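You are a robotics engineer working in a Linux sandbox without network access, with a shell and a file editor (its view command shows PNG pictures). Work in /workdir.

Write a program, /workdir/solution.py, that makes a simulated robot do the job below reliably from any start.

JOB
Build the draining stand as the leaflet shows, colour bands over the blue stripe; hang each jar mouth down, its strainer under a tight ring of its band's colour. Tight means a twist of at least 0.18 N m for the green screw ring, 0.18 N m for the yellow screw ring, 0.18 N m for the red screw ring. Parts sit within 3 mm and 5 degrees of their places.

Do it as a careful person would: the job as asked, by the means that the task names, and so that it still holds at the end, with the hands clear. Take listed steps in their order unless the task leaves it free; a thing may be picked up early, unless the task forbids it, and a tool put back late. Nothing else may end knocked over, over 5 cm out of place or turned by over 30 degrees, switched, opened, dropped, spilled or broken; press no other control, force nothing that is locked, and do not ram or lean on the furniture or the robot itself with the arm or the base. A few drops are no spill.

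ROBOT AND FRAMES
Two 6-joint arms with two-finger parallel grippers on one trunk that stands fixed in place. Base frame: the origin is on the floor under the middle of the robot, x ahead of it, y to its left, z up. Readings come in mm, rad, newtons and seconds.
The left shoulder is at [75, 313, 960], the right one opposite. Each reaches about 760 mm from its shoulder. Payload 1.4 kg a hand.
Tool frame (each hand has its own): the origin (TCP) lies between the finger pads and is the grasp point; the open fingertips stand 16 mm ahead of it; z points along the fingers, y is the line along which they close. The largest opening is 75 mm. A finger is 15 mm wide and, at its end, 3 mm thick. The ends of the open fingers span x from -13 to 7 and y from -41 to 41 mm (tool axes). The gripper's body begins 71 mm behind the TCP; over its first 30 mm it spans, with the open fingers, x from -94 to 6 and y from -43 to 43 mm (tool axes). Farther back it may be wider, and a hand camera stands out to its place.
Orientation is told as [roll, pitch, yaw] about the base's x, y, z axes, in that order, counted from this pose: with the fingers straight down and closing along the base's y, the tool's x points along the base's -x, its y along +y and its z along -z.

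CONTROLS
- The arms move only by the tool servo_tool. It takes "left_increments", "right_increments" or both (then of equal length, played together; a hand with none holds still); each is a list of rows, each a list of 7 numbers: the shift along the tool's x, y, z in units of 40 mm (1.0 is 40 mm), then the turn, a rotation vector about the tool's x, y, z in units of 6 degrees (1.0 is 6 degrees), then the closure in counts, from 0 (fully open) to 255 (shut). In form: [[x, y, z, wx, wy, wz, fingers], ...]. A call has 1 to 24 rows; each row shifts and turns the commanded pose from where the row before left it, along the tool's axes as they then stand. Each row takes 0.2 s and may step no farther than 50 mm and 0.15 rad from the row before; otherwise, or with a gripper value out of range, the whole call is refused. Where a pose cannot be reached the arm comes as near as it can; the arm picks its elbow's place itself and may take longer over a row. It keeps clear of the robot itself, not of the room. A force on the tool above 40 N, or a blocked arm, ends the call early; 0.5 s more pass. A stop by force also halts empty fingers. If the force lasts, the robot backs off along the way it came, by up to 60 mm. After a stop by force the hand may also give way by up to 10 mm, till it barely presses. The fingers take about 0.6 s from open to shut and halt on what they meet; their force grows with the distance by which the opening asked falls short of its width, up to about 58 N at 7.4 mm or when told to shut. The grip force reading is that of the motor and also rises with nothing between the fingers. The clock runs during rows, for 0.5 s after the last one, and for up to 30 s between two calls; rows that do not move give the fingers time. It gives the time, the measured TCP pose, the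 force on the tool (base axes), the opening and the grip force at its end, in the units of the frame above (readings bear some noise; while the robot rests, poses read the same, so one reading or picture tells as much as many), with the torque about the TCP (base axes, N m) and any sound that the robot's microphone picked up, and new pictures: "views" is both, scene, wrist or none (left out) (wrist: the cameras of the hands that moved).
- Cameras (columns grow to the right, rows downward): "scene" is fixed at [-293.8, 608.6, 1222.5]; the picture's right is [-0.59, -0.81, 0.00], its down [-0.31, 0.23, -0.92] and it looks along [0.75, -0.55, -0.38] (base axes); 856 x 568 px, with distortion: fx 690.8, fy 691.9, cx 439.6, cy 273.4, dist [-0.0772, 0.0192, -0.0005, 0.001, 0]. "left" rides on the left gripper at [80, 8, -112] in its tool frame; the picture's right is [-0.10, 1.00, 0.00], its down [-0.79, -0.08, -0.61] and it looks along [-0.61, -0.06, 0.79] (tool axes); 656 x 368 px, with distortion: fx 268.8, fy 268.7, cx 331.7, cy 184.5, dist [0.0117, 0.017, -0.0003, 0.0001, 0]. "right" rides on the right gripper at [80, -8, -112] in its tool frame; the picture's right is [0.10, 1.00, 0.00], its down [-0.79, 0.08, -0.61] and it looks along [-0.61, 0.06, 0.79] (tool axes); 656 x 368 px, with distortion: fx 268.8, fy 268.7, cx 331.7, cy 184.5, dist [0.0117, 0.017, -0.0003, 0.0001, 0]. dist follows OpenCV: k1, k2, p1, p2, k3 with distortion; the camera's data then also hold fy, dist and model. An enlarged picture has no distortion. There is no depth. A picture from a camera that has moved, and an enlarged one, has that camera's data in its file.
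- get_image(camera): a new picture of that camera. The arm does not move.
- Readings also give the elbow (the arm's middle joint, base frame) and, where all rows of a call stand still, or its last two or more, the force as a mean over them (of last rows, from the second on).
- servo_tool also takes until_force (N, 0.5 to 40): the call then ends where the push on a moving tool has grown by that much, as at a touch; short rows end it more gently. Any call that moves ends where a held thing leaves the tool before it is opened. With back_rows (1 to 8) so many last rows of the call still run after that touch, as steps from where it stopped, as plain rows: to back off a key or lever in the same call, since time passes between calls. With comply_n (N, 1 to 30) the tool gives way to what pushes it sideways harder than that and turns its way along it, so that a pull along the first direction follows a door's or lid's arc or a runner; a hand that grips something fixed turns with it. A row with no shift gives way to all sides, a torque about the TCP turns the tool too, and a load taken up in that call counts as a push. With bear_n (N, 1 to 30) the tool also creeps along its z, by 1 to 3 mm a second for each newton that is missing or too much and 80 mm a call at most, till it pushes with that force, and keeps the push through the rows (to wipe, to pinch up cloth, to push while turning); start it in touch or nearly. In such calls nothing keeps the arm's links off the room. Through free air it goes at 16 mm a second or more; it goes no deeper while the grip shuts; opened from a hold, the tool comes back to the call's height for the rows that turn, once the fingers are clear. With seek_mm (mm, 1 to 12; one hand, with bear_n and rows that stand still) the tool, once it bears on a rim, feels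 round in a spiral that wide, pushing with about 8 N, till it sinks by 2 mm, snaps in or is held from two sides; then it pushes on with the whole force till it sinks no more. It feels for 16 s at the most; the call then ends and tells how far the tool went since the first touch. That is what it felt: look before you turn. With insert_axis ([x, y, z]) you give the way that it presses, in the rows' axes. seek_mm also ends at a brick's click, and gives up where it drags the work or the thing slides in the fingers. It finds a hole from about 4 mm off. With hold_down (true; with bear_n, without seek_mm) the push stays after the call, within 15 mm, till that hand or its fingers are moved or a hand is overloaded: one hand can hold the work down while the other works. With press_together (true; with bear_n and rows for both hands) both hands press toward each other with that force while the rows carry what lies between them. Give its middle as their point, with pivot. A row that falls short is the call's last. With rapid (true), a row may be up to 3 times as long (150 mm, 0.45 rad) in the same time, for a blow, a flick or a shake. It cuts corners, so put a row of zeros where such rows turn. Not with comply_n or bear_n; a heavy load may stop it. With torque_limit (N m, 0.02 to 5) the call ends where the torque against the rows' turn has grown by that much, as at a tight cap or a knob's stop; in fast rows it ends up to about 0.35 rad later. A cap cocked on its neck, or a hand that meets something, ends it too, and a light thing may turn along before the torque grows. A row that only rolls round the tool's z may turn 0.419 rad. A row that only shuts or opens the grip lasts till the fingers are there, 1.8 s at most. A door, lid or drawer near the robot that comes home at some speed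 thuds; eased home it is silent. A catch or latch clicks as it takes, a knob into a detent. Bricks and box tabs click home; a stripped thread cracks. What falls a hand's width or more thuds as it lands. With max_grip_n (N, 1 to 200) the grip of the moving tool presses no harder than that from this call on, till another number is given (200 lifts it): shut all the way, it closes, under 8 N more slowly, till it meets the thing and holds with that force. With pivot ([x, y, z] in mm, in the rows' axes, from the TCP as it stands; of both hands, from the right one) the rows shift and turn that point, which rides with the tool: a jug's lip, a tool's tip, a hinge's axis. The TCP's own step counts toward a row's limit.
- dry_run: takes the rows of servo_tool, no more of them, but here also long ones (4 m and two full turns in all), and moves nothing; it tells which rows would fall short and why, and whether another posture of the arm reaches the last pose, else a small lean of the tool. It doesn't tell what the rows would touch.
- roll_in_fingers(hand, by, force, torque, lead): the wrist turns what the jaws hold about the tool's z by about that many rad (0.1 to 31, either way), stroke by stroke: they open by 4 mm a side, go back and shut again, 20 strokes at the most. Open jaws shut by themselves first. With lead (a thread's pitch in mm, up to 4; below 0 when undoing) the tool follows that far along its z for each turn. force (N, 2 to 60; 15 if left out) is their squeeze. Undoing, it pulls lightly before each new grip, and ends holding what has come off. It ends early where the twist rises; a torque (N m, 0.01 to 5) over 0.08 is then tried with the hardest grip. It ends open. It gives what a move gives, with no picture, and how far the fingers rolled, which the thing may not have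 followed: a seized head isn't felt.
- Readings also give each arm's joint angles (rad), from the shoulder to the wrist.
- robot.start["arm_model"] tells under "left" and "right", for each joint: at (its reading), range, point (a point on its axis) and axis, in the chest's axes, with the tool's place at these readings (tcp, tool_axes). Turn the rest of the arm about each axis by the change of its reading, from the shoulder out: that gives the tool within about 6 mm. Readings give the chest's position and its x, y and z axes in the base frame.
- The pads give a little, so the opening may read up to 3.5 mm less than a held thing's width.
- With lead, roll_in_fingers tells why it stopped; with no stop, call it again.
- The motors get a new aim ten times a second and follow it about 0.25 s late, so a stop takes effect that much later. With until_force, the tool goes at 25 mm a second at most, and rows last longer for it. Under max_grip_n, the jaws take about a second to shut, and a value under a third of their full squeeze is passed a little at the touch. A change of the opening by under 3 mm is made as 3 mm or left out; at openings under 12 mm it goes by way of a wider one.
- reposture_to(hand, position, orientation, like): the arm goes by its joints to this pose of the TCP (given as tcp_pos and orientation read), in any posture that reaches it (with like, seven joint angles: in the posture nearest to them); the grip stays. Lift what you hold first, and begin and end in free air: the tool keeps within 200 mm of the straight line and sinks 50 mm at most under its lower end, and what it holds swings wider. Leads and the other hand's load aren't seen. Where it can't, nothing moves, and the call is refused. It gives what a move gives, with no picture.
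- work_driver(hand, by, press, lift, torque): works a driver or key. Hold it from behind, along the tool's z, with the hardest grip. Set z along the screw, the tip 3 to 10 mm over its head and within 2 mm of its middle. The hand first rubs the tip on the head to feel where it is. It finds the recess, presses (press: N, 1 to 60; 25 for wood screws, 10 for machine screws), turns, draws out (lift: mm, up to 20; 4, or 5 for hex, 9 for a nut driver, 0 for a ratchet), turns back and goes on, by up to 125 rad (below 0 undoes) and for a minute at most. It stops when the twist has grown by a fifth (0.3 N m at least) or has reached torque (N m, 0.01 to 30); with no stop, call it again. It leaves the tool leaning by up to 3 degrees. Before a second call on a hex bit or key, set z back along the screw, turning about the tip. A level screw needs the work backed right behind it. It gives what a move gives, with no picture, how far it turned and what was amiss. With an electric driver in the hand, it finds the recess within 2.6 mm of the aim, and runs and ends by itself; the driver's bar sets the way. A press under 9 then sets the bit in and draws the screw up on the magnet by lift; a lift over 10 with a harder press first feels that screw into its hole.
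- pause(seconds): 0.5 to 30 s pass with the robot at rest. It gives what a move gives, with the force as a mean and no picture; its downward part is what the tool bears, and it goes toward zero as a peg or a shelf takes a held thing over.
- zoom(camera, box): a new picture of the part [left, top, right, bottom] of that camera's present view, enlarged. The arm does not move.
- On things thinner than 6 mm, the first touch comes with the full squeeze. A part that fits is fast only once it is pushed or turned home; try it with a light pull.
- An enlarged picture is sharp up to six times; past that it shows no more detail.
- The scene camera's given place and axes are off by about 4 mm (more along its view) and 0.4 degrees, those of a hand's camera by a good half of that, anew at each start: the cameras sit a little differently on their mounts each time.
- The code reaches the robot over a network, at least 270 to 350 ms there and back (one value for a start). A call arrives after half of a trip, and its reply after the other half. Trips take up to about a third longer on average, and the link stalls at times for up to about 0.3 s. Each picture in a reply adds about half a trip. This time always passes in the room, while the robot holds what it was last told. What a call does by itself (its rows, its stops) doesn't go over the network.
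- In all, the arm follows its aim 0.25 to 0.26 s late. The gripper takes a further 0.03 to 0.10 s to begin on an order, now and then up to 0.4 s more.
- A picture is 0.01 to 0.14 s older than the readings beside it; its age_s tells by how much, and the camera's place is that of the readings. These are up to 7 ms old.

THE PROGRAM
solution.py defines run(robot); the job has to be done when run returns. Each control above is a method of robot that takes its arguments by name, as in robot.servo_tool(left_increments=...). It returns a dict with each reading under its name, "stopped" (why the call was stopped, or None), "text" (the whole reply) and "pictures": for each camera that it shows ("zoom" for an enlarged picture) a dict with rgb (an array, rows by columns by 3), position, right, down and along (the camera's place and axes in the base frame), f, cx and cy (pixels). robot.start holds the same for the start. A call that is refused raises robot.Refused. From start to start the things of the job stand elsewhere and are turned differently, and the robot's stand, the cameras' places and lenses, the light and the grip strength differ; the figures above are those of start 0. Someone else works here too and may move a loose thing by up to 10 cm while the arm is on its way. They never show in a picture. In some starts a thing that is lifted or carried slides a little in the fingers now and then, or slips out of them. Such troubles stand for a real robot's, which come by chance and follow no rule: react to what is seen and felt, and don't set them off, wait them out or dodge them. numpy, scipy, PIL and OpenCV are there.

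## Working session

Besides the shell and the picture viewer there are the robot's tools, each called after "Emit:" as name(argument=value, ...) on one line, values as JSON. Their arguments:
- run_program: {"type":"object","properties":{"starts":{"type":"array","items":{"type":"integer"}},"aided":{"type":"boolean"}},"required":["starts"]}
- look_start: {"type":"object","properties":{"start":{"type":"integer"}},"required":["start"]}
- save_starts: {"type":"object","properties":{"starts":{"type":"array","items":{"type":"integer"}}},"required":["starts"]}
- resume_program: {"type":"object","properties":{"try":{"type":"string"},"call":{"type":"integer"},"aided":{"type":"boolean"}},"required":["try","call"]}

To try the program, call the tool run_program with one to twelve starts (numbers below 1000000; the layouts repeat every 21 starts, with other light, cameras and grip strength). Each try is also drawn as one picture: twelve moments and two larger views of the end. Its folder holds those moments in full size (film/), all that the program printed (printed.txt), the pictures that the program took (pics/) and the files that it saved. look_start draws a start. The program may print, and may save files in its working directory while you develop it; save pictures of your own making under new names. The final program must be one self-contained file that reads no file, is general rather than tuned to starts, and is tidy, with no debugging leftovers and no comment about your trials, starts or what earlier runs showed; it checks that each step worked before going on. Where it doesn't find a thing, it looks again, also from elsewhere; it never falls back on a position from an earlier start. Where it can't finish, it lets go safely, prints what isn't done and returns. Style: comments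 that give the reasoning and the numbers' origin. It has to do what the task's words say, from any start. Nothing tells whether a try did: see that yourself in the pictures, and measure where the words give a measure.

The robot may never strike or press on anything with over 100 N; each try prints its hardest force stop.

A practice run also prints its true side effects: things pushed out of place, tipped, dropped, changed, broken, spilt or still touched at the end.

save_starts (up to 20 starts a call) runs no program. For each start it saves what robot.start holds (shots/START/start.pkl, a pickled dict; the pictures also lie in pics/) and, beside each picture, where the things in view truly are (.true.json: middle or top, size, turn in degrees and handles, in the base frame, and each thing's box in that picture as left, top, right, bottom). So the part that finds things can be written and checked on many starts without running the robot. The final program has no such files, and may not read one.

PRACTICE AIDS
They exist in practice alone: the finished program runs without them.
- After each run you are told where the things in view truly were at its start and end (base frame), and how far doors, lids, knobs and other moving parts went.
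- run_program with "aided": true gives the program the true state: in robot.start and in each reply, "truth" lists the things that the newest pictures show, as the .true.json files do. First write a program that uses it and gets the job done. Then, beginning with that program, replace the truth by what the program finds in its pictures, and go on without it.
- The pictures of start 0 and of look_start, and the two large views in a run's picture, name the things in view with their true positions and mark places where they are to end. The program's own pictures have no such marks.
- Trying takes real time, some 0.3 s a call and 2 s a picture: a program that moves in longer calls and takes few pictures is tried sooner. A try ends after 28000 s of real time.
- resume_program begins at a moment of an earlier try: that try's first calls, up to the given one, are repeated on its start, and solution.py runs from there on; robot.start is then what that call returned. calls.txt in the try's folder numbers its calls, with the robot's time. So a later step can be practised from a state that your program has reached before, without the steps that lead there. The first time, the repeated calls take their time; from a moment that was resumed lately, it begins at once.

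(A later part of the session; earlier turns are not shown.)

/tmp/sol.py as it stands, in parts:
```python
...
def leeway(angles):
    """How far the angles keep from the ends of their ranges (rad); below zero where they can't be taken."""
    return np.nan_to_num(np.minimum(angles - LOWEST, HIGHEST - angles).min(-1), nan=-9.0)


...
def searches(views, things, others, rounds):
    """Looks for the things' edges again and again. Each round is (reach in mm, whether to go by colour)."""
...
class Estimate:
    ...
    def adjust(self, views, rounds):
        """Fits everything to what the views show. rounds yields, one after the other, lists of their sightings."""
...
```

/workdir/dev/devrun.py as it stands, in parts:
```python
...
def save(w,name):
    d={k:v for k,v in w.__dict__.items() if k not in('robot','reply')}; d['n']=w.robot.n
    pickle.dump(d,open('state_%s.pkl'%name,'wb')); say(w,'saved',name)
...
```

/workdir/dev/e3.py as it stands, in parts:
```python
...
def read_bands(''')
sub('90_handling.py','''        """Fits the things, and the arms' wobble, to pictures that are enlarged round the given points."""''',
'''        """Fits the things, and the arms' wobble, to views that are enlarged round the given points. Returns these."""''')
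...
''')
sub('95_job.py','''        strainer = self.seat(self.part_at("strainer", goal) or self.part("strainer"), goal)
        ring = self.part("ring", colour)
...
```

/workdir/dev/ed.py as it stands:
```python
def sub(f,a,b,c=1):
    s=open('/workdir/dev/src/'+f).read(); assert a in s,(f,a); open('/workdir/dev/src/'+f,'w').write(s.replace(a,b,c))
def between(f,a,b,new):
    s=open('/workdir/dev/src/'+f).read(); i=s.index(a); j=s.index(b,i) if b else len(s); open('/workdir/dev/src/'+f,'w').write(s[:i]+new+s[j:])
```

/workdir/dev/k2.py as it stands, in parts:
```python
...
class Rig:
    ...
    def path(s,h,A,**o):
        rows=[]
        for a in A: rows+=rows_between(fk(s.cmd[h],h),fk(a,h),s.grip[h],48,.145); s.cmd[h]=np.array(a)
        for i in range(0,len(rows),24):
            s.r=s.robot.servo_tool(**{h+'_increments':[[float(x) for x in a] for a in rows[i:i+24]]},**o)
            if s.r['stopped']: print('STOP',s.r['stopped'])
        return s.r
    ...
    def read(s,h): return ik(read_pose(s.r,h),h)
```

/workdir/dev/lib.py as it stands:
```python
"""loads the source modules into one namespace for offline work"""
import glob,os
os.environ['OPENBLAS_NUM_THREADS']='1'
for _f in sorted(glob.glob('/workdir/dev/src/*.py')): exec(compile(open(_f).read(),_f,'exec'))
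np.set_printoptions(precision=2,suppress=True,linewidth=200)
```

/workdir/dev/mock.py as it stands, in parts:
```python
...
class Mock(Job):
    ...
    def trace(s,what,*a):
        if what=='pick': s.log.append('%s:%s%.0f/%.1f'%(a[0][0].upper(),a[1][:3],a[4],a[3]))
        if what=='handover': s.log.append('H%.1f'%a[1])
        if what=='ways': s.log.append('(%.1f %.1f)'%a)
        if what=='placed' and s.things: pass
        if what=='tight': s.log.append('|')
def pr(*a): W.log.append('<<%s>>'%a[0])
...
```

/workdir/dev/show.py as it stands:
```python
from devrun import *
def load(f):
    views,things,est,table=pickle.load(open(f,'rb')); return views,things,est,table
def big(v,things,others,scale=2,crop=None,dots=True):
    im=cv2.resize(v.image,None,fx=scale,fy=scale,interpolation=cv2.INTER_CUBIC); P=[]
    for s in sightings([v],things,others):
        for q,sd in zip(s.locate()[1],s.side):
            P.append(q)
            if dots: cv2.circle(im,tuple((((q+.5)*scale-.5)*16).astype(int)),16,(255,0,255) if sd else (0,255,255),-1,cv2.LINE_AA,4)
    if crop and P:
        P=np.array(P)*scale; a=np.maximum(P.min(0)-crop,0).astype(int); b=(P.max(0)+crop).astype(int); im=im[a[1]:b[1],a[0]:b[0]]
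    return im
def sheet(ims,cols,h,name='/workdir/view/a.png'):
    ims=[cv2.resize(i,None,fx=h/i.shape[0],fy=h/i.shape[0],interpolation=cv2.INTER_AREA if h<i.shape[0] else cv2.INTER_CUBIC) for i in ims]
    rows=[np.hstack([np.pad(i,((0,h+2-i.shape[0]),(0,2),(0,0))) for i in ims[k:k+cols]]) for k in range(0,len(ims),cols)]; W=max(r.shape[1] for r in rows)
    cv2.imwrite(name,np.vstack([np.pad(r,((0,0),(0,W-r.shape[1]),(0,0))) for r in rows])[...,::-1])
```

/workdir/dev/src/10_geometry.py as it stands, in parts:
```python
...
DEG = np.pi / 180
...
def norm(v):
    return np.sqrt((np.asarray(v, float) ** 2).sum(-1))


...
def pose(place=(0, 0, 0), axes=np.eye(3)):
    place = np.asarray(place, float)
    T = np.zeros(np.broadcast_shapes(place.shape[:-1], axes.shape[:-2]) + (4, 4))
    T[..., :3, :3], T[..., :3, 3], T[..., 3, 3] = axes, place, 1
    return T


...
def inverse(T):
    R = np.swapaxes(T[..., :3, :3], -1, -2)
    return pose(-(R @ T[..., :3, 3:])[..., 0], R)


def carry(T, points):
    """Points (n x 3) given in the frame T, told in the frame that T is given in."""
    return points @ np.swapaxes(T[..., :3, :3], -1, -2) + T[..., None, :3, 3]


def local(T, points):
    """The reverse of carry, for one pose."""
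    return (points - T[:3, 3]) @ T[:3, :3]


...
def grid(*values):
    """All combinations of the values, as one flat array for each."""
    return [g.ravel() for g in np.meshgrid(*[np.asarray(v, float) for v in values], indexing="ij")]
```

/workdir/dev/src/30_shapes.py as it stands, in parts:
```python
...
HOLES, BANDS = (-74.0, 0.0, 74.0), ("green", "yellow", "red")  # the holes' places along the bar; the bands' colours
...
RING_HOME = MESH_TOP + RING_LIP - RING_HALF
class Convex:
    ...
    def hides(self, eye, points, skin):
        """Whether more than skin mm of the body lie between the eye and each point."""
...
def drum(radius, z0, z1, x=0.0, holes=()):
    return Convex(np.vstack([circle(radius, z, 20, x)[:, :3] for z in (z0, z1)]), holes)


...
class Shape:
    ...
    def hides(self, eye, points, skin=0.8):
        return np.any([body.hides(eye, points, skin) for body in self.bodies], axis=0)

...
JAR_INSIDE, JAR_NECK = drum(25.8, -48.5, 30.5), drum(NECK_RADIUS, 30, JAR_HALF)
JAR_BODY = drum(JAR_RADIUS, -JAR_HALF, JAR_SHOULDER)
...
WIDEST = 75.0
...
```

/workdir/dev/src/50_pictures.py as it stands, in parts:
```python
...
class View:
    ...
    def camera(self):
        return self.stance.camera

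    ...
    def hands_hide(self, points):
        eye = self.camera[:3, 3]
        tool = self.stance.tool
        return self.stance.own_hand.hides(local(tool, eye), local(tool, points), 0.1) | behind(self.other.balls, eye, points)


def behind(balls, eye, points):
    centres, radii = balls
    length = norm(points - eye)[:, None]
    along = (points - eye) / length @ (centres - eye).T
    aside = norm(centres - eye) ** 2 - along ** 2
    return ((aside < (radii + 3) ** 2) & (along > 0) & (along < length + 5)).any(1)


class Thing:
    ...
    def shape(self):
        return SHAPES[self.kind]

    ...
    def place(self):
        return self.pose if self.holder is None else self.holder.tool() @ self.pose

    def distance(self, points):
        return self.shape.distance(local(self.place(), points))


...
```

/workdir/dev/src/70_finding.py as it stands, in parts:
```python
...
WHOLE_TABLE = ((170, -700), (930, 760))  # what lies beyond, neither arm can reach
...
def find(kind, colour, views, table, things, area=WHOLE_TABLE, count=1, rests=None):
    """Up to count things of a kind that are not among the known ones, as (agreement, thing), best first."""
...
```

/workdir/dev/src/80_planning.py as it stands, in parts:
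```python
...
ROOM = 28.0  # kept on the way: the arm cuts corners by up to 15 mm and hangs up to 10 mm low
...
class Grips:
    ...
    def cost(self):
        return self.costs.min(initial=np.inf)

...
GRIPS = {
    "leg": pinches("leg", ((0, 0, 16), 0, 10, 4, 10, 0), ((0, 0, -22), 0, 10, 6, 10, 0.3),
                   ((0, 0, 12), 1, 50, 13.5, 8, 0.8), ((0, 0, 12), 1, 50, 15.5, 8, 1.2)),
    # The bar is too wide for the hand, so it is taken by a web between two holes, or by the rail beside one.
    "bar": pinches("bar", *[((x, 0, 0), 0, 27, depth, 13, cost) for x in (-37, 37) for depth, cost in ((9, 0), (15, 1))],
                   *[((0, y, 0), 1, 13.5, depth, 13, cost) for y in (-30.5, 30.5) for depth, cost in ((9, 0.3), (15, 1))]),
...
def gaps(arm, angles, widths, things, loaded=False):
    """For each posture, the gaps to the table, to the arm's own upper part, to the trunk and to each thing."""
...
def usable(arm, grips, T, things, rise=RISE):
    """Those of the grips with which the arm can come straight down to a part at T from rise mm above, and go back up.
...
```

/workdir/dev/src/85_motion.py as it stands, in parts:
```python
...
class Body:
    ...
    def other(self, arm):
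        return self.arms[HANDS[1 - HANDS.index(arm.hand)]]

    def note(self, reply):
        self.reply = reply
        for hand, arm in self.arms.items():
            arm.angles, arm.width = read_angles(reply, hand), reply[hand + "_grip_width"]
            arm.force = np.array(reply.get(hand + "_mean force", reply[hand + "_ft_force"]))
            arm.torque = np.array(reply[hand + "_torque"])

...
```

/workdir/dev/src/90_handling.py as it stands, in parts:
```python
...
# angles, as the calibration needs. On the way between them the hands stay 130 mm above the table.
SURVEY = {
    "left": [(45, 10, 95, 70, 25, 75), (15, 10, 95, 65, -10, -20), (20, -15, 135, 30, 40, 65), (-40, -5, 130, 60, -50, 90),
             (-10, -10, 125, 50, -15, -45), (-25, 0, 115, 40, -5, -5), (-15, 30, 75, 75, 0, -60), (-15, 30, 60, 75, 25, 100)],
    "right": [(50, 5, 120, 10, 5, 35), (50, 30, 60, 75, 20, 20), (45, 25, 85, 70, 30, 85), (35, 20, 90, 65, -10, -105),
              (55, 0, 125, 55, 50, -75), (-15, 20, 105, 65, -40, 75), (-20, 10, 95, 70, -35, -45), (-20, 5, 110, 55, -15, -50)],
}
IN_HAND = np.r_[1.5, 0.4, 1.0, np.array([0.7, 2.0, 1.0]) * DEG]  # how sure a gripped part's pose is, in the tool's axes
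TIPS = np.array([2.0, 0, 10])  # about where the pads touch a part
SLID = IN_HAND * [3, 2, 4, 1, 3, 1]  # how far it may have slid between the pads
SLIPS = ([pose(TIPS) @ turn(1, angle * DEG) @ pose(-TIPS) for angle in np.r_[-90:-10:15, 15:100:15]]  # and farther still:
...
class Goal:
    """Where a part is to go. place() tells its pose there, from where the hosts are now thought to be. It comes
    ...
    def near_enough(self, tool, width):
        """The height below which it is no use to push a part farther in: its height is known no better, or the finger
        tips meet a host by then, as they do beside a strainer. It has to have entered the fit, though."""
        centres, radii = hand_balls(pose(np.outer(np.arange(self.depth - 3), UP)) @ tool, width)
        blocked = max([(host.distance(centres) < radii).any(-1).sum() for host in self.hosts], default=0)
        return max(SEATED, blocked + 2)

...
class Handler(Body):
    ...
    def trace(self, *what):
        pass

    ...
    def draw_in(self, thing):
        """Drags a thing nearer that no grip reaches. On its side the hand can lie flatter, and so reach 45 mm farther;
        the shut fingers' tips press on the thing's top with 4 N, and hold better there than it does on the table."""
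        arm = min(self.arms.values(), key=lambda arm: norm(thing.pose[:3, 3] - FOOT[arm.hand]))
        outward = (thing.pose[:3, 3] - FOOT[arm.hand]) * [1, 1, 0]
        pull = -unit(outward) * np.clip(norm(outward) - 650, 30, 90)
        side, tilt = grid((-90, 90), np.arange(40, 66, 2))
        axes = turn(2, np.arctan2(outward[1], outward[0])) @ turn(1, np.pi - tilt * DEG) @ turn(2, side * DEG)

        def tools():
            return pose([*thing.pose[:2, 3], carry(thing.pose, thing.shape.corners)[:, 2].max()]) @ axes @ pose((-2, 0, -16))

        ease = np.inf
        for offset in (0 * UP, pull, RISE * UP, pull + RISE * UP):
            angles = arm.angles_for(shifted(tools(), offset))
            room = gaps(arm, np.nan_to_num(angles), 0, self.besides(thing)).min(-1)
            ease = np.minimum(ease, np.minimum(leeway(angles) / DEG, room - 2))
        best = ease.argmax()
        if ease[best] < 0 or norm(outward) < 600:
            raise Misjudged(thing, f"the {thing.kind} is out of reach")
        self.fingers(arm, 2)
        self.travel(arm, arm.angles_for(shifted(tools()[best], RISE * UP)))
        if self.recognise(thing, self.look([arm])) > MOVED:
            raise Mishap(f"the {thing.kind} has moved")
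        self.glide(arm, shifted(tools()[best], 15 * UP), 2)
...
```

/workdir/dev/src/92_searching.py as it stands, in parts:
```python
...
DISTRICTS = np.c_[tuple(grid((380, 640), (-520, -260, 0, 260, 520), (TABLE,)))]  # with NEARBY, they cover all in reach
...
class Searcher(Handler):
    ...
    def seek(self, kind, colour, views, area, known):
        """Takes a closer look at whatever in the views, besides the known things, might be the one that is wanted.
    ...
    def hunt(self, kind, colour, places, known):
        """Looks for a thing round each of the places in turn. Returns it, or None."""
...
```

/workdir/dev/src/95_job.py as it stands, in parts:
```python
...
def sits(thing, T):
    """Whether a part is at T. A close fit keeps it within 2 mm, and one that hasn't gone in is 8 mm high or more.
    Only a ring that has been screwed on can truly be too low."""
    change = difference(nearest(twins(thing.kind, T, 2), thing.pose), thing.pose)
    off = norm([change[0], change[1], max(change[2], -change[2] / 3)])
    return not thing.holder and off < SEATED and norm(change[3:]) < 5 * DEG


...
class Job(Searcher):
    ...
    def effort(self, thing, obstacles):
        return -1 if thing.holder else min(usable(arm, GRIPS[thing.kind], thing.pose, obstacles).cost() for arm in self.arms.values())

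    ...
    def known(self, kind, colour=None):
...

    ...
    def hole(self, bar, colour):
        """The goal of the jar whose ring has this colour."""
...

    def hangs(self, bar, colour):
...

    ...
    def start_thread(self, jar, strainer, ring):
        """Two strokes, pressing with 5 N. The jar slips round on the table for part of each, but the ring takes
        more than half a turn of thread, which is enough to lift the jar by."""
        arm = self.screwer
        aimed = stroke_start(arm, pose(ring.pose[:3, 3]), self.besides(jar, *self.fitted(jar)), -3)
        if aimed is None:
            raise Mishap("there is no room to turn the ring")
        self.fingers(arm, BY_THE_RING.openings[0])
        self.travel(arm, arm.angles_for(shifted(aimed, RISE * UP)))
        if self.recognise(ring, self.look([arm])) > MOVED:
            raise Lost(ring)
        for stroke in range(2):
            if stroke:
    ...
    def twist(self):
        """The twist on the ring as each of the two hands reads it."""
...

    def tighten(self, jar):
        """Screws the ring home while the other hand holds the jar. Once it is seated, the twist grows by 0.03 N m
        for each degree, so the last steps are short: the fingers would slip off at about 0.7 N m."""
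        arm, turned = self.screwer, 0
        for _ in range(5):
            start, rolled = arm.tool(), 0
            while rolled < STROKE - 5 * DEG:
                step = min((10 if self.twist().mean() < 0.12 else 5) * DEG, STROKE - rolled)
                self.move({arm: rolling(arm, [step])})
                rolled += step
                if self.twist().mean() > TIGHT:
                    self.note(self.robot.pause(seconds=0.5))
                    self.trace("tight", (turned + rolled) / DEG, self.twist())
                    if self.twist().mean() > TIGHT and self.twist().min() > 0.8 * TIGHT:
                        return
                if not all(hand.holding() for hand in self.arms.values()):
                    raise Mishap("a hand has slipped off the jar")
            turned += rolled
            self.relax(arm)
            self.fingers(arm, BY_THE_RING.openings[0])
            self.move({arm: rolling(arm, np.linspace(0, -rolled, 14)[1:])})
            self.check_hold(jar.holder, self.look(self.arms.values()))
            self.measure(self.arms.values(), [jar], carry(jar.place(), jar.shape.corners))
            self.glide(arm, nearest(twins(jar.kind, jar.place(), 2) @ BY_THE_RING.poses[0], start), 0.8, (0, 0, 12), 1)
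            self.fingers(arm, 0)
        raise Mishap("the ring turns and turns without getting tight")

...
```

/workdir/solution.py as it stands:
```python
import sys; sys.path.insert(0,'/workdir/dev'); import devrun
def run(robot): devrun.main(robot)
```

```bash
cd /workdir/dev; sed -n 150,273p src/80_planning.py
```

```text
    out = {arm: norm((spots - FOOT[arm.hand])[:, :2]) for arm in (taker, giver)}
    worth = (np.minimum(room, 35) / 60 + np.minimum(inside, 160) / 120 - np.abs(out[taker] - 340) / 120
             - np.maximum(out[giver] - 400, 0) / 150)
    worth[room < 0] = -np.inf
    found = []
    while np.isfinite(worth.max()) and len(found) < 8:
        found.append(spots[worth.argmax()])
        worth[norm(spots - found[-1]) < 50] = -np.inf
    return found


def plan_handover(giver, taker, grips, things, random, roll=0.0):
    """The giver's posture and the taker's grip for passing a part on in the air, or None. The taker comes in along
    its fingers; the giver can still roll by so much, and leaves along its own."""
    part = giver.held
    spins = twins(part.kind, np.eye(4), 15)
    which = np.tile(np.arange(len(grips)), len(spins))
    poses = (spins[:, None] @ grips.poses).reshape(-1, 4, 4)
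    rolls = turn(2, np.linspace(0, roll, 1 + int(roll / 0.7)))
    centres, radii = hand_balls(inverse(part.pose) @ rolls, grip_in_use(giver).openings[0])
    givers_hand = centres.reshape(-1, 3), np.tile(radii, len(rolls))
    room = np.full(len(poses), FAR)
    for back, i in itertools.product((0, 15, 40), range(0, len(poses), 50)):
        some = slice(i, i + 50)
        centres, radii = hand_balls(poses[some] @ pose(-back * UP), grips.openings[which[some]])
        room[some] = np.minimum(room[some], ball_gaps((centres, radii), givers_hand))
        room[some][(part.shape.distance(centres) - radii).min(-1) < 2] = 0
    free = np.flatnonzero(room > 5)
    if not len(free):
        return None
    tools = pose(random.uniform((280, -130, 900), (520, 130, 1100), (12000, 3)), Rotation.random(12000, random).as_matrix())
    moves = np.vstack([rolls, pose(-RISE * UP) @ rolls[[0, -1]]])
    ease = leeway(giver.angles_for(tools[:, None] @ moves)).min(-1)
    pick, grip = random.choice(np.flatnonzero(ease > 0), 20000), random.choice(free, 20000)
    takes = tools[pick] @ part.pose @ poses[grip]
    ease = np.min([ease[pick]] + [leeway(taker.angles_for(takes @ T)) for T in (np.eye(4), pose(-RISE * UP))], 0)
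    cost = (grips.costs[which[grip]] + 2 * ramp(ease, 20 * DEG, 0) + 2 * ramp(room[grip], 40, 0)
            + (tools[pick, 2, 3] - TABLE) / 500 + 0.5 * ramp(tools[pick, 0, 3], 400, 280))  # low, and well over the table
    for i in np.argsort(np.where(ease > 0, cost, np.inf))[:min(200, (ease > 0).sum())]:
        gives = giver.angles_for(tools[pick[i]] @ moves)
        comes = taker.angles_for(takes[i] @ np.array([np.eye(4), pose(-RISE * UP)]))
        if min(gaps(giver, gives, WIDEST, things, True).min(), gaps(taker, comes, WIDEST, [t for t in things if t is not part]).min()) > ROOM:
            centres, radii = taker.balls(comes[0], WIDEST)
            if ball_gaps(giver.balls(gives, WIDEST), (centres[radii > 30], radii[radii > 30])).min() > 40:
                chosen = grips[which[grip[i]]]
                chosen.poses = poses[grip[i]]
                return gives[0], chosen
    return None


def path_length(angles):
    """How far the hand travels over each step; a turn counts as the way of a point 300 mm from it."""
    tools = links(angles)[3]
    steps = difference(tools[:-1], tools[1:])
    return np.maximum(norm(steps[:, :3]), 300 * norm(steps[:, 3:]))


def plan_path(arm, goal, things, other, random):
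    """Corners of a path in joint space from the arm's posture to the goal; None if there is none. Of all the straight
    pieces between some handy postures, only those on the shortest way so far are checked."""
    others_balls = other.balls(other.angles, other.width)

    def slack(angles):
        apart = ball_gaps(arm.balls(angles, arm.width, True), others_balls) - GUARD - arm.shyness
        return np.minimum(gaps(arm, angles, arm.width, things, True).min(-1), apart)

    ends = np.array([arm.angles, goal])
    end_slack, end_tools = slack(ends), links(ends)[3]

    def clear(angles):
        away = norm(links(angles)[3][:, None, :3, 3] - end_tools[:, :3, 3])
        return slack(angles) > np.minimum(ROOM, (end_slack - 2 + 0.25 * away).min(-1))

    lifted = [solve_angles(shifted(end_tools, height * UP)) for height in (40, 90)]
    leaning = [ends + np.array([0, -2, 1, 0, 0, 0]) * k * DEG for k in (4, 9, 16)]
    mixed = ends[0] + random.uniform(-0.2, 1.2, (60, 6)) * (goal - ends[0]) + random.normal(0, 0.25, (60, 6))
    nodes = np.vstack([*lifted, *leaning, mixed - np.array([0, 0.3, 0, 0, 0, 0]), PARKED[arm.hand]])
    nodes = nodes[leeway(nodes) > 0]
    nodes = np.vstack([ends, nodes[clear(nodes)]])
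    lengths = norm((nodes[:, None] - nodes) * [3, 3, 2.5, 1.5, 1.2, 0.8]) + 0.15
    checked = set()
    while len(checked) < 400:
        before = dijkstra(lengths, indices=1, return_predecessors=True)[1]
        if before[0] < 0:
            break
        way = [0]
        while way[-1] != 1:
            way.append(before[way[-1]])
        for a, b in zip(way, way[1:]):
            if (a, b) not in checked:
                checked.add((a, b))
                if not clear(np.linspace(nodes[a], nodes[b], 3 + int(lengths[a, b] * 12))).all():
                    lengths[a, b] = lengths[b, a] = np.inf
                    break
        else:
            return nodes[way]
    return None


def vantage(arm, marks, things, busy, random, distances, across):
    """A posture from which the arm's camera sees the marks well, or None. It keeps clear of the other arm in each of
    its busy postures, and looks across the given line of sight if it can."""
    count, middle = 12000, marks.mean(0)
    heading, dip = random.uniform(0, 2 * np.pi, count), random.uniform(15, 80, count) * DEG
    distance = random.uniform(*distances, count)
    # The marks should show 15 degrees above the picture's middle, where the fingers are out of the way.
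    cameras = (pose(middle) @ turn(2, heading) @ turn(1, np.pi / 2 + dip) @ pose(-distance[:, None] * UP)
               @ turn(2, random.uniform(0, 2 * np.pi, count)) @ turn(0, -15 * DEG))
    angles = arm.angles_for(cameras @ inverse(arm.lens))
    worth = -distance / 150 - np.abs(dip - 45 * DEG) - 0.1 * norm(angles - arm.angles)
    if across is not None:
        worth += 1.5 * norm(cross(unit(middle - cameras[:, :3, 3]), across))
    reachable, free = np.flatnonzero(leeway(angles) > 3 * DEG), []
    for some in np.array_split(reachable[np.argsort(-worth[reachable])], 1 + len(reachable) // 200):
        if len(some) and len(free) < 40:
            room = gaps(arm, angles[some], WIDEST, things + [UNKNOWN], True).min(-1)
            for balls in busy:
                room = np.minimum(room, ball_gaps(arm.balls(angles[some], WIDEST, True), balls) - GUARD - arm.shyness - 5)
            free += some[room > ROOM][:40].tolist()
    for i in free:
        eye = cameras[i, :3, 3]
        hidden = [thing.shape.hides(local(thing.place(), eye), local(thing.place(), marks), 3) for thing in things]
        worth[i] -= 4 * np.any(hidden + [behind(balls, eye, marks) for balls in busy], 0).mean()
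    return angles[max(free, key=lambda i: worth[i])] if free else None
```

```bash
cd /workdir/dev; python - <<'E'
from ed import *
sub('90_handling.py','side, tilt = grid((-90, 90), np.arange(40, 66, 2))','side, tilt = grid((-90, 90), np.arange(40, 66))')
sub('90_handling.py','ease = np.minimum(ease, np.minimum(leeway(angles) / DEG, room - 2))','ease = np.minimum(ease, np.minimum(leeway(angles) / DEG + 3, room - 1))  # it may use 3 degrees of the margins')
E
cat build.py head.txt; sed -n 1,58p src/10_geometry.py; python build.py /tmp/sol.py; python - <<'E'
import ast,collections,re
src=open('/tmp/sol.py').read(); t=ast.parse(src)
words=collections.Counter(re.findall(r'[A-Za-z_]\w*',src))
for n in ast.walk(t):
    names=[]
    if isinstance(n,(ast.FunctionDef,ast.ClassDef)): names=[n.name]
    elif isinstance(n,ast.Name) and isinstance(n.ctx,ast.Store): names=[n.id]
    elif isinstance(n,ast.Attribute) and isinstance(n.ctx,ast.Store): names=[n.attr]
    elif isinstance(n,ast.arg): names=[n.arg]
    elif isinstance(n,ast.alias): names=[n.asname or n.name]
    for k in names:
        if words[k]<2: print('unused',k,n.lineno)
for f in ast.walk(t):
    if isinstance(f,ast.FunctionDef):
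        st={n.id for n in ast.walk(f) if isinstance(n,ast.Name) and isinstance(n.ctx,ast.Store)}|{a.arg for a in f.args.args}
        ld={n.id for n in ast.walk(f) if isinstance(n,ast.Name) and isinstance(n.ctx,ast.Load)}
        u=st-ld-{'_','self'}
        if u: print(f.name,u)
print(max(map(len,src.split('\n'))),sum(len(l)>125 for l in src.split('\n')),src.count('\n'))
E
```

```text
"""writes the self-contained /workdir/solution.py from src/"""
import glob,re,ast,sys
HEAD=open('/workdir/dev/head.txt').read()
parts=[open(f).read().strip('\n') for f in sorted(glob.glob('/workdir/dev/src/*.py'))]
s=HEAD+'\n'+'\n\n\n'.join(parts)+'\n'
s=s.replace('    def trace(self, *what):\n        pass\n\n','')
s=re.sub(r'^ *self\.trace\(.*\)\n','',s,flags=re.M)
s=re.sub(r'^ *thing\.merit = merit\n','',s,flags=re.M)
assert 'trace' not in s
ast.parse(s)
open(sys.argv[1] if sys.argv[1:] else '/workdir/solution.py','w').write(s)
print(len(s.split('\n')),'lines; longest',max(map(len,s.split('\n'))))
"""Builds the draining stand and hangs the three sprouting jars in it.

The hands' cameras first survey the table. Models of the parts are fitted to these pictures, which finds the parts
and calibrates the arms in one go. Then the legs go into the dish's sockets and the bar onto the legs, with its bands
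on the side of the dish's stripe. Each jar gets its strainer and ring while it stands upright; one hand holds it while
the other screws the ring tight, and it is hung mouth down in the hole by the band of its ring's colour. Every step is
checked in new pictures, and after a mishap the program looks for what is amiss and begins that step again.
"""
import contextlib
import itertools

import cv2
import numpy as np
from scipy.sparse.csgraph import dijkstra
from scipy.spatial import ConvexHull
from scipy.spatial.transform import Rotation

cv2.setNumThreads(1)

# ----------------------------------------------------------------------------------------------------------------
# Geometry. Lengths are mm and angles rad. A pose is a 4 x 4 matrix; most helpers take stacks of them as well.
# ----------------------------------------------------------------------------------------------------------------

DEG = np.pi / 180
X, Y, UP = np.eye(3)
DOWN = np.diag([-1.0, 1.0, -1.0])  # the tool's axes at orientation [0, 0, 0]


def norm(v):
    return np.sqrt((np.asarray(v, float) ** 2).sum(-1))


def unit(v):
    return v / (norm(v)[..., None] + 1e-12)


def cross(a, b):
    a, b = np.asarray(a), np.asarray(b)
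    return a[..., [1, 2, 0]] * b[..., [2, 0, 1]] - a[..., [2, 0, 1]] * b[..., [1, 2, 0]]


def pose(place=(0, 0, 0), axes=np.eye(3)):
    place = np.asarray(place, float)
    T = np.zeros(np.broadcast_shapes(place.shape[:-1], axes.shape[:-2]) + (4, 4))
    T[..., :3, :3], T[..., :3, 3], T[..., 3, 3] = axes, place, 1
    return T


def turn(axis, angle):
    """The pose that turns about axis 0, 1 or 2."""
    angle = np.asarray(angle, float)
    i, j = (axis + 1) % 3, (axis + 2) % 3
    T = np.zeros(angle.shape + (4, 4))
    T[..., axis, axis] = T[..., 3, 3] = 1
    T[..., i, i] = T[..., j, j] = np.cos(angle)
    T[..., j, i], T[..., i, j] = np.sin(angle), -np.sin(angle)
    return T


def rotation(vector):
    return Rotation.from_rotvec(vector).as_matrix()


def rotation_vector(R):
    return Rotation.from_matrix(R).as_rotvec()

2624 lines; longest 142
unused __getitem__ 1251
unused __len__ 1254
tighten {'turned'}
142 12 2623
```

```bash
cd /workdir; ls view | head -50; ls runs | head -20; ls runs/001_start0/pics 2>/dev/null | head; find . -iname "*leaf*" | head
```

```text
a.png
b.png
c.png
m_left.png
m_right.png
003_start0
004_start0
005_start0
005_start14
005_start8
005_start9
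006_start0
006_start2
006_start9
007_start0
008_start0
008_start1
008_start10
008_start11
008_start2
008_start3
008_start4
008_start5
008_start6
008_start7
```

```bash
cd /workdir; ls runs/003_start0 runs/003_start0/pics runs/004_start0 runs/004_start0/pics | head -70; ls runs/029_start23/pics | head -40
```

```text
runs/003_start0:
calls.txt
film
film.png
pics
printed.txt
solution.py
z_a.png
z_b.png
z_c.png
z_d.png
z_e.png
z_f.png
z_g.png

runs/003_start0/pics:
000_left.json
000_left.png
000_right.json
000_right.png
000_scene.json
000_scene.png
001_zoom.json
001_zoom.png
002_zoom.json
002_zoom.png
003_zoom.json
003_zoom.png
004_zoom.json
004_zoom.png
005_zoom.json
005_zoom.png
006_zoom.json
006_zoom.png
007_zoom.json
007_zoom.png
009_zoom.json
009_zoom.png
010_left.json
010_left.png

runs/004_start0:
calls.txt
film
film.png
pics
printed.txt
solution.py

runs/004_start0/pics:
000_left.json
000_left.png
000_right.json
000_right.png
000_scene.json
000_scene.png
000_left.json
000_left.png
000_right.json
000_right.png
000_scene.json
000_scene.png
002_left.json
002_left.png
002_right.json
002_right.png
005_left.json
005_left.png
005_right.json
005_right.png
008_left.json
008_left.png
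008_right.json
008_right.png
012_left.json
012_left.png
012_right.json
012_right.png
016_left.json
016_left.png
016_right.json
016_right.png
020_left.json
020_left.png
020_right.json
020_right.png
024_left.json
024_left.png
024_right.json
024_right.png
028_left.json
028_left.png
028_right.json
028_right.png
032_zoom.json
032_zoom.png
```

```bash
cd /workdir/runs/003_start0; python - <<'E'
from PIL import Image
import glob
fs=sorted(glob.glob('z_*.png'))+sorted(glob.glob('pics/00[1-9]_zoom.png'))
W=Image.new('RGB',(1300,4*215))
for i,f in enumerate(fs[:16]):
    im=Image.open(f).convert('RGB'); im.thumbnail((322,212)); W.paste(im,((i%4)*325,(i//4)*215))
W.save('/workdir/view/a.png'); print(fs)
E
```

```text
['z_a.png', 'z_b.png', 'z_c.png', 'z_d.png', 'z_e.png', 'z_f.png', 'z_g.png', 'pics/001_zoom.png', 'pics/002_zoom.png', 'pics/003_zoom.png', 'pics/004_zoom.png', 'pics/005_zoom.png', 'pics/006_zoom.png', 'pics/007_zoom.png', 'pics/009_zoom.png']
```

View /workdir/view/a.png

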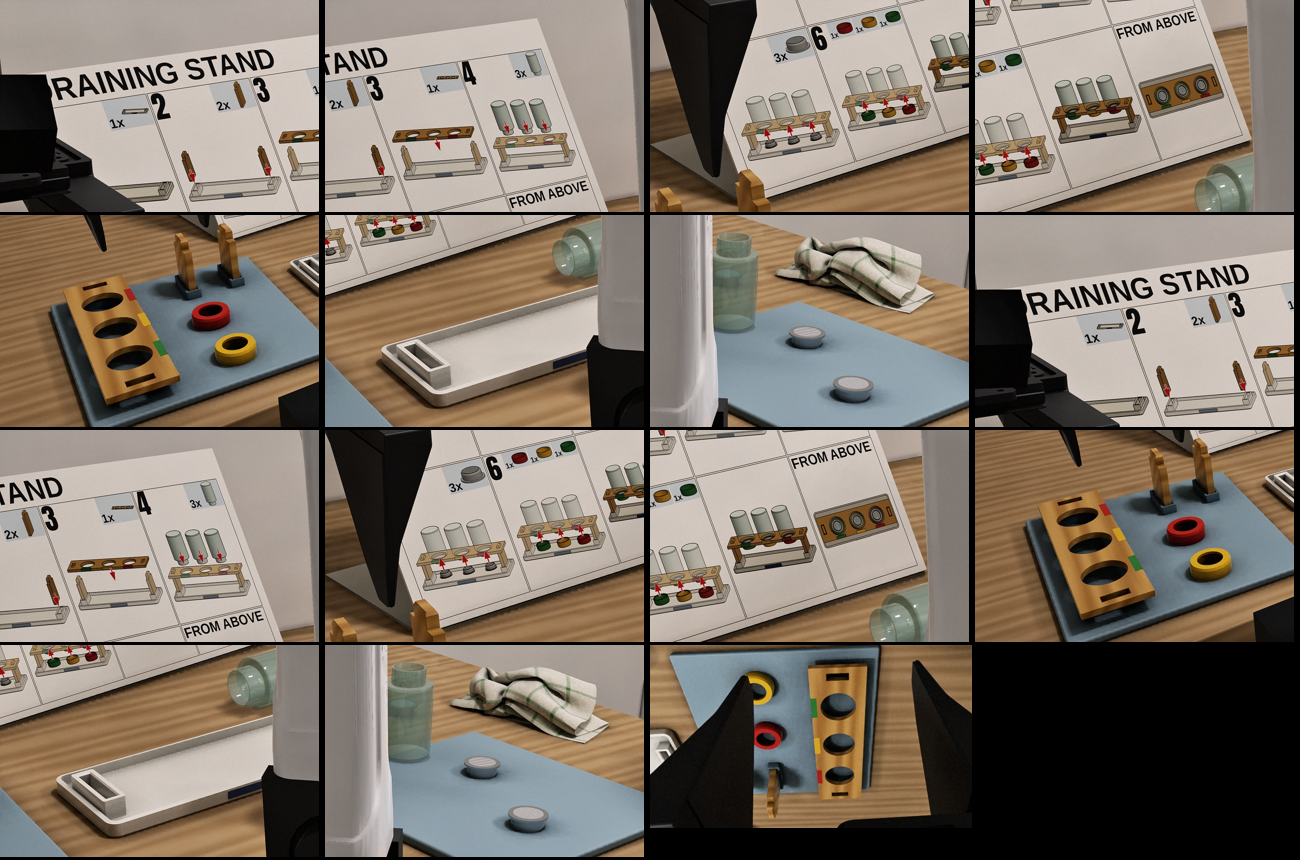

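```bash
cd /workdir/dev; python - <<'E'
from ed import *
sub('95_job.py','        arm, turned = self.screwer, 0\n','        arm = self.screwer\n')
sub('95_job.py','self.trace("tight", (turned + rolled) / DEG, self.twist())','self.trace("tight", rolled / DEG, self.twist())')
sub('95_job.py','            turned += rolled\n','')
E
awk 'length>124 {print FILENAME":"FNR": "$0}' src/*.py | grep -v "self.trace"
```

```text
src/30_shapes.py:191:         [drum(23, RING_HOME - 8, RING_HOME + 5.5), drum(21.8, RING_HOME + 5, RING_HOME + 8), JAR_INSIDE, JAR_NECK, JAR_BODY],
src/50_pictures.py:111:         return self.stance.own_hand.hides(local(tool, eye), local(tool, points), 0.1) | behind(self.other.balls, eye, points)
src/70_finding.py:234:         if all(other.distance(thing.pose[:3, 3]) > 0 and norm(other.pose[:3, 3] - thing.pose[:3, 3]) > 28 for other in taken):
src/70_finding.py:269:     rough.adjust(views, searches(views, rough.things, rough.things, [(r, True) for r in (60, 45, 34, 25, 18, 13, 10, 7, 5, 4)]))
src/70_finding.py:285:         for merit, thing in find(kind, colour, views, table, estimate.things, WHOLE_TABLE, missing, rests) if missing else ():
src/80_planning.py:191:         if min(gaps(giver, gives, WIDEST, things, True).min(), gaps(taker, comes, WIDEST, [t for t in things if t is not part]).min()) > ROOM:
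src/85_motion.py:43:             self.note(self.robot.servo_tool(**{arm.hand + "_increments": rows[arm][part].tolist() for arm in rows}, **options))
src/90_handling.py:11:              (-10, -10, 125, 50, -15, -45), (-25, 0, 115, 40, -5, -5), (-15, 30, 75, 75, 0, -60), (-15, 30, 60, 75, 25, 100)],
src/90_handling.py:13:               (55, 0, 125, 55, 50, -75), (-15, 20, 105, 65, -40, 75), (-20, 10, 95, 70, -35, -45), (-20, 5, 110, 55, -15, -50)],
src/90_handling.py:344:             return pose([*thing.pose[:2, 3], carry(thing.pose, thing.shape.corners)[:, 2].max()]) @ axes @ pose((-2, 0, -16))
src/92_searching.py:89:             return np.where(leeway(angles) > -3 * DEG, gaps(arm, np.nan_to_num(angles), arm.width, self.things, True).min(-1), -99)
src/95_job.py:65:                 thing = self.seek(kind, look, views, WHOLE_TABLE, self.things) or self.hunt(kind, look, DISTRICTS, self.things)
src/95_job.py:70:         return -1 if thing.holder else min(usable(arm, GRIPS[thing.kind], thing.pose, obstacles).cost() for arm in self.arms.values())
src/95_job.py:81:             elif dish.distance(thing.pose[:3, 3]) < 200 and self.effort(thing, fixed + stand) > max(self.effort(thing, fixed), 1) + 0.5:
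src/95_job.py:163:         return colour in self.tight and any(sits(jar, self.hole(bar, colour).place()) for jar in self.known("capped jar", colour))
src/95_job.py:348:         return ["the stand"] * (not bar) + [f"the {colour} jar" for colour in BANDS if not (bar and self.hangs(bar, colour))]
```

```bash
cd /workdir/dev; python - <<'E'
from ed import *
sub('30_shapes.py','''        [drum(23, RING_HOME - 8, RING_HOME + 5.5), drum(21.8, RING_HOME + 5, RING_HOME + 8), JAR_INSIDE, JAR_NECK, JAR_BODY],''','''        [drum(23, RING_HOME - 8, RING_HOME + 5.5), drum(21.8, RING_HOME + 5, RING_HOME + 8),
         JAR_INSIDE, JAR_NECK, JAR_BODY],''')
sub('50_pictures.py','''        eye = self.camera[:3, 3]
        tool = self.stance.tool
        return self.stance.own_hand.hides(local(tool, eye), local(tool, points), 0.1) | behind(self.other.balls, eye, points)''','''        eye, tool, own = self.camera[:3, 3], self.stance.tool, self.stance.own_hand
        return own.hides(local(tool, eye), local(tool, points), 0.1) | behind(self.other.balls, eye, points)''')
sub('70_finding.py','''        if all(other.distance(thing.pose[:3, 3]) > 0 and norm(other.pose[:3, 3] - thing.pose[:3, 3]) > 28 for other in taken):''','''        middle = thing.pose[:3, 3]
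        if all(other.distance(middle) > 0 and norm(other.pose[:3, 3] - middle) > 28 for other in taken):''')
sub('70_finding.py','''    rough.adjust(views, searches(views, rough.things, rough.things, [(r, True) for r in (60, 45, 34, 25, 18, 13, 10, 7, 5, 4)]))''','''    rounds = [(reach, True) for reach in (60, 45, 34, 25, 18, 13, 10, 7, 5, 4)]
    rough.adjust(views, searches(views, rough.things, rough.things, rounds))''')
sub('70_finding.py','''        for merit, thing in find(kind, colour, views, table, estimate.things, WHOLE_TABLE, missing, rests) if missing else ():''','''        found = find(kind, colour, views, table, estimate.things, WHOLE_TABLE, missing, rests) if missing else []
        for merit, thing in found:''')
sub('80_planning.py','''        if min(gaps(giver, gives, WIDEST, things, True).min(), gaps(taker, comes, WIDEST, [t for t in things if t is not part]).min()) > ROOM:''','''        others = [thing for thing in things if thing is not part]
        if min(gaps(giver, gives, WIDEST, things, True).min(), gaps(taker, comes, WIDEST, others).min()) > ROOM:''')
sub('85_motion.py','''            self.note(self.robot.servo_tool(**{arm.hand + "_increments": rows[arm][part].tolist() for arm in rows}, **options))''','''            increments = {arm.hand + "_increments": rows[arm][part].tolist() for arm in rows}
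            self.note(self.robot.servo_tool(**increments, **options))''')
between('90_handling.py','SURVEY = {','IN_HAND = ','''SURVEY = {
    "left": [(45, 10, 95, 70, 25, 75), (15, 10, 95, 65, -10, -20), (20, -15, 135, 30, 40, 65),
             (-40, -5, 130, 60, -50, 90), (-10, -10, 125, 50, -15, -45), (-25, 0, 115, 40, -5, -5),
             (-15, 30, 75, 75, 0, -60), (-15, 30, 60, 75, 25, 100)],
    "right": [(50, 5, 120, 10, 5, 35), (50, 30, 60, 75, 20, 20), (45, 25, 85, 70, 30, 85),
              (35, 20, 90, 65, -10, -105), (55, 0, 125, 55, 50, -75), (-15, 20, 105, 65, -40, 75),
              (-20, 10, 95, 70, -35, -45), (-20, 5, 110, 55, -15, -50)],
}
''')
sub('90_handling.py','''            return pose([*thing.pose[:2, 3], carry(thing.pose, thing.shape.corners)[:, 2].max()]) @ axes @ pose((-2, 0, -16))''','''            top = carry(thing.pose, thing.shape.corners)[:, 2].max()
            return pose([*thing.pose[:2, 3], top]) @ axes @ pose((-2, 0, -16))''')
sub('92_searching.py','''            return np.where(leeway(angles) > -3 * DEG, gaps(arm, np.nan_to_num(angles), arm.width, self.things, True).min(-1), -99)''','''            least = gaps(arm, np.nan_to_num(angles), arm.width, self.things, True).min(-1)
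            return np.where(leeway(angles) > -3 * DEG, least, -99)''')
sub('95_job.py','''                thing = self.seek(kind, look, views, WHOLE_TABLE, self.things) or self.hunt(kind, look, DISTRICTS, self.things)''','''                thing = (self.seek(kind, look, views, WHOLE_TABLE, self.things)
                         or self.hunt(kind, look, DISTRICTS, self.things))''')
sub('95_job.py','''        return -1 if thing.holder else min(usable(arm, GRIPS[thing.kind], thing.pose, obstacles).cost() for arm in self.arms.values())''','''        """The cost of the best grip on a thing; it is least for one that is in a hand already."""
        if thing.holder:
            return -1
        return min(usable(arm, GRIPS[thing.kind], thing.pose, obstacles).cost() for arm in self.arms.values())''')
sub('95_job.py','''            elif dish.distance(thing.pose[:3, 3]) < 200 and self.effort(thing, fixed + stand) > max(self.effort(thing, fixed), 1) + 0.5:
''','''            elif (dish.distance(thing.pose[:3, 3]) < 200
                  and self.effort(thing, fixed + stand) > max(self.effort(thing, fixed), 1) + 0.5):
''')
sub('95_job.py','''        return colour in self.tight and any(sits(jar, self.hole(bar, colour).place()) for jar in self.known("capped jar", colour))''','''        place = self.hole(bar, colour).place()
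        return colour in self.tight and any(sits(jar, place) for jar in self.known("capped jar", colour))''')
sub('95_job.py','''        return ["the stand"] * (not bar) + [f"the {colour} jar" for colour in BANDS if not (bar and self.hangs(bar, colour))]''','''        jars = [f"the {colour} jar" for colour in BANDS if not (bar and self.hangs(bar, colour))]
        return ["the stand"] * (not bar) + jars''')
E
cat ed.py; sed -n 5,22p src/90_handling.py; diff <(python -c "
import lib; print(lib.SURVEY)") <(python - <<'E'
import re
s=open('/workdir/dev/src_bak6/90_handling.py').read(); d={}; exec(s[s.index('SURVEY = {'):s.index('IN_HAND = ')],d); print(d['SURVEY'])
E
) && echo same
```

```text
def sub(f,a,b,c=1):
    s=open('/workdir/dev/src/'+f).read(); assert a in s,(f,a); open('/workdir/dev/src/'+f,'w').write(s.replace(a,b,c))
def between(f,a,b,new):
    s=open('/workdir/dev/src/'+f).read(); i=s.index(a); j=s.index(b,i) if b else len(s); open('/workdir/dev/src/'+f,'w').write(s[:i]+new+s[j:])
# ----------------------------------------------------------------------------------------------------------------

# Postures, in degrees, from which both cameras see the table from many sides while every joint takes very different
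# angles, as the calibration needs. On the way between them the hands stay 130 mm above the table.
SURVEY = {
    "left": [(45, 10, 95, 70, 25, 75), (15, 10, 95, 65, -10, -20), (20, -15, 135, 30, 40, 65),
             (-40, -5, 130, 60, -50, 90), (-10, -10, 125, 50, -15, -45), (-25, 0, 115, 40, -5, -5),
             (-15, 30, 75, 75, 0, -60), (-15, 30, 60, 75, 25, 100)],
    "right": [(50, 5, 120, 10, 5, 35), (50, 30, 60, 75, 20, 20), (45, 25, 85, 70, 30, 85),
              (35, 20, 90, 65, -10, -105), (55, 0, 125, 55, 50, -75), (-15, 20, 105, 65, -40, 75),
              (-20, 10, 95, 70, -35, -45), (-20, 5, 110, 55, -15, -50)],
}
IN_HAND = np.r_[1.5, 0.4, 1.0, np.array([0.7, 2.0, 1.0]) * DEG]  # how sure a gripped part's pose is, in the tool's axes
TIPS = np.array([2.0, 0, 10])  # about where the pads touch a part
SLID = IN_HAND * [3, 2, 4, 1, 3, 1]  # how far it may have slid between the pads
SLIPS = ([pose(TIPS) @ turn(1, angle * DEG) @ pose(-TIPS) for angle in np.r_[-90:-10:15, 15:100:15]]  # and farther still:
         + [pose((x, 0, z)) for x in (-12, 0, 12) for z in (0, 10, 20)])  # swivelled about the pads, or slid out
STILL_THERE = 0.39  # the agreement that a thing gets at the least where it is expected; a faint jar gets a little less
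same
```

```bash
cd /workdir/dev; python - <<'E'
s=open('mock.py').read()
s=s.replace("        if what=='tight'","        if what=='short' and a[1]>4.5: s.log.append('N%d'%a[1])\n        if what=='tight'")
open('mock.py','w').write(s)
E
(python mock.py 1 0 > /tmp/m1.txt 2>&1 &) ; timeout 500 python mock.py 5 3 > /tmp/m2.txt 2>&1; sleep 10; cat /tmp/m1.txt /tmp/m2.txt
cat > /tmp/t3.py <<'E'
import sys; sys.path.insert(0,'/workdir/dev')
from t_j import *
views,things,est,table=load('/workdir/runs/029_start24/m0824.pkl'); th,jar=things[:2]
goal = Goal(lambda: jar.pose @ pose((MESH_TOP - STRAINER_HALF) * UP), [jar], None, 11.)
print(goal.near_enough(goal.place()@inverse(th.pose),36.4))
E
python /tmp/t3.py
```

```text
1 53s 2656 S0 S2 L:leg6/0.3 L:leg24/0.3 L:bar18/0.3 R:str0/0.5 N7 (inf 1.7) L:rin36/1.5 @380,-210/169 R:rin0/0.7 H0.4 | R:jar0/0.3 @395,-240/184 R:str0/0.5 N6 L:rin48/1.0 H0.4 | | R:jar24/0.4 @395,-240/184 R:str0/0.5 N6 R:rin30/0.8 H0.3 | | []
0 38s 1928 S0 S2 L:leg24/0.3 L:leg42/0.5 L:bar24/0.3 L:jar6/0.3 @380,-60/64 R:str0/0.5 N6 L:rin18/0.8 H0.4 | R:jar36/0.5 @440,-210/124 R:str12/0.5 N7 L:rin48/1.0 H0.4 | | <<hang_jar: no jar can be found>> ['the green jar']
5 48s 2657 S0 S2 L:leg6/0.3 L:leg12/0.3 L:bar18/0.3 R:jar26/0.9 @380,-195/160 R:str0/0.5 N6 L:rin36/0.9 H0.5 | R:jar0/0.3 @380,-210/160 R:str18/0.6 N7 L:rin42/1.0 H0.4 | | L:jar36/2.0 @380,-180/160 R:str36/0.7 N8 L:rin36/0.9 H0.4 | | []
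3 39s 1900 S0 S2 L:leg12/0.3 L:leg42/0.5 L:bar18/0.3 R:str0/0.4 N7 L:rin42/1.0 H0.3 | R:jar18/0.3 @335,-60/65 R:str6/0.5 N6 L:rin12/0.7 H0.4 | | <<hang_jar: no jar can be found>> ['the green jar']
10
```

```bash
cd /workdir/dev; cp /workdir/solution.py stub.py; python build.py; cp /workdir/solution.py /workdir/dev/final_v1.py; cp -r src src_v1; cd /tmp && python -c "
import importlib.util as u; s=u.spec_from_file_location('s','/workdir/solution.py'); m=u.module_from_spec(s); s.loader.exec_module(m); print(m.run)"; grep -n "open(\|pickle\|trace\|imwrite" /workdir/solution.py; rm -rf /workdir/runs/026_start*/*.pkl; df -h /workdir | tail -1
```

```text
2639 lines; longest 124
<function run at 0x7fc0235b7ba0>
/dev/vda        252G   27G   55G  34% /
```

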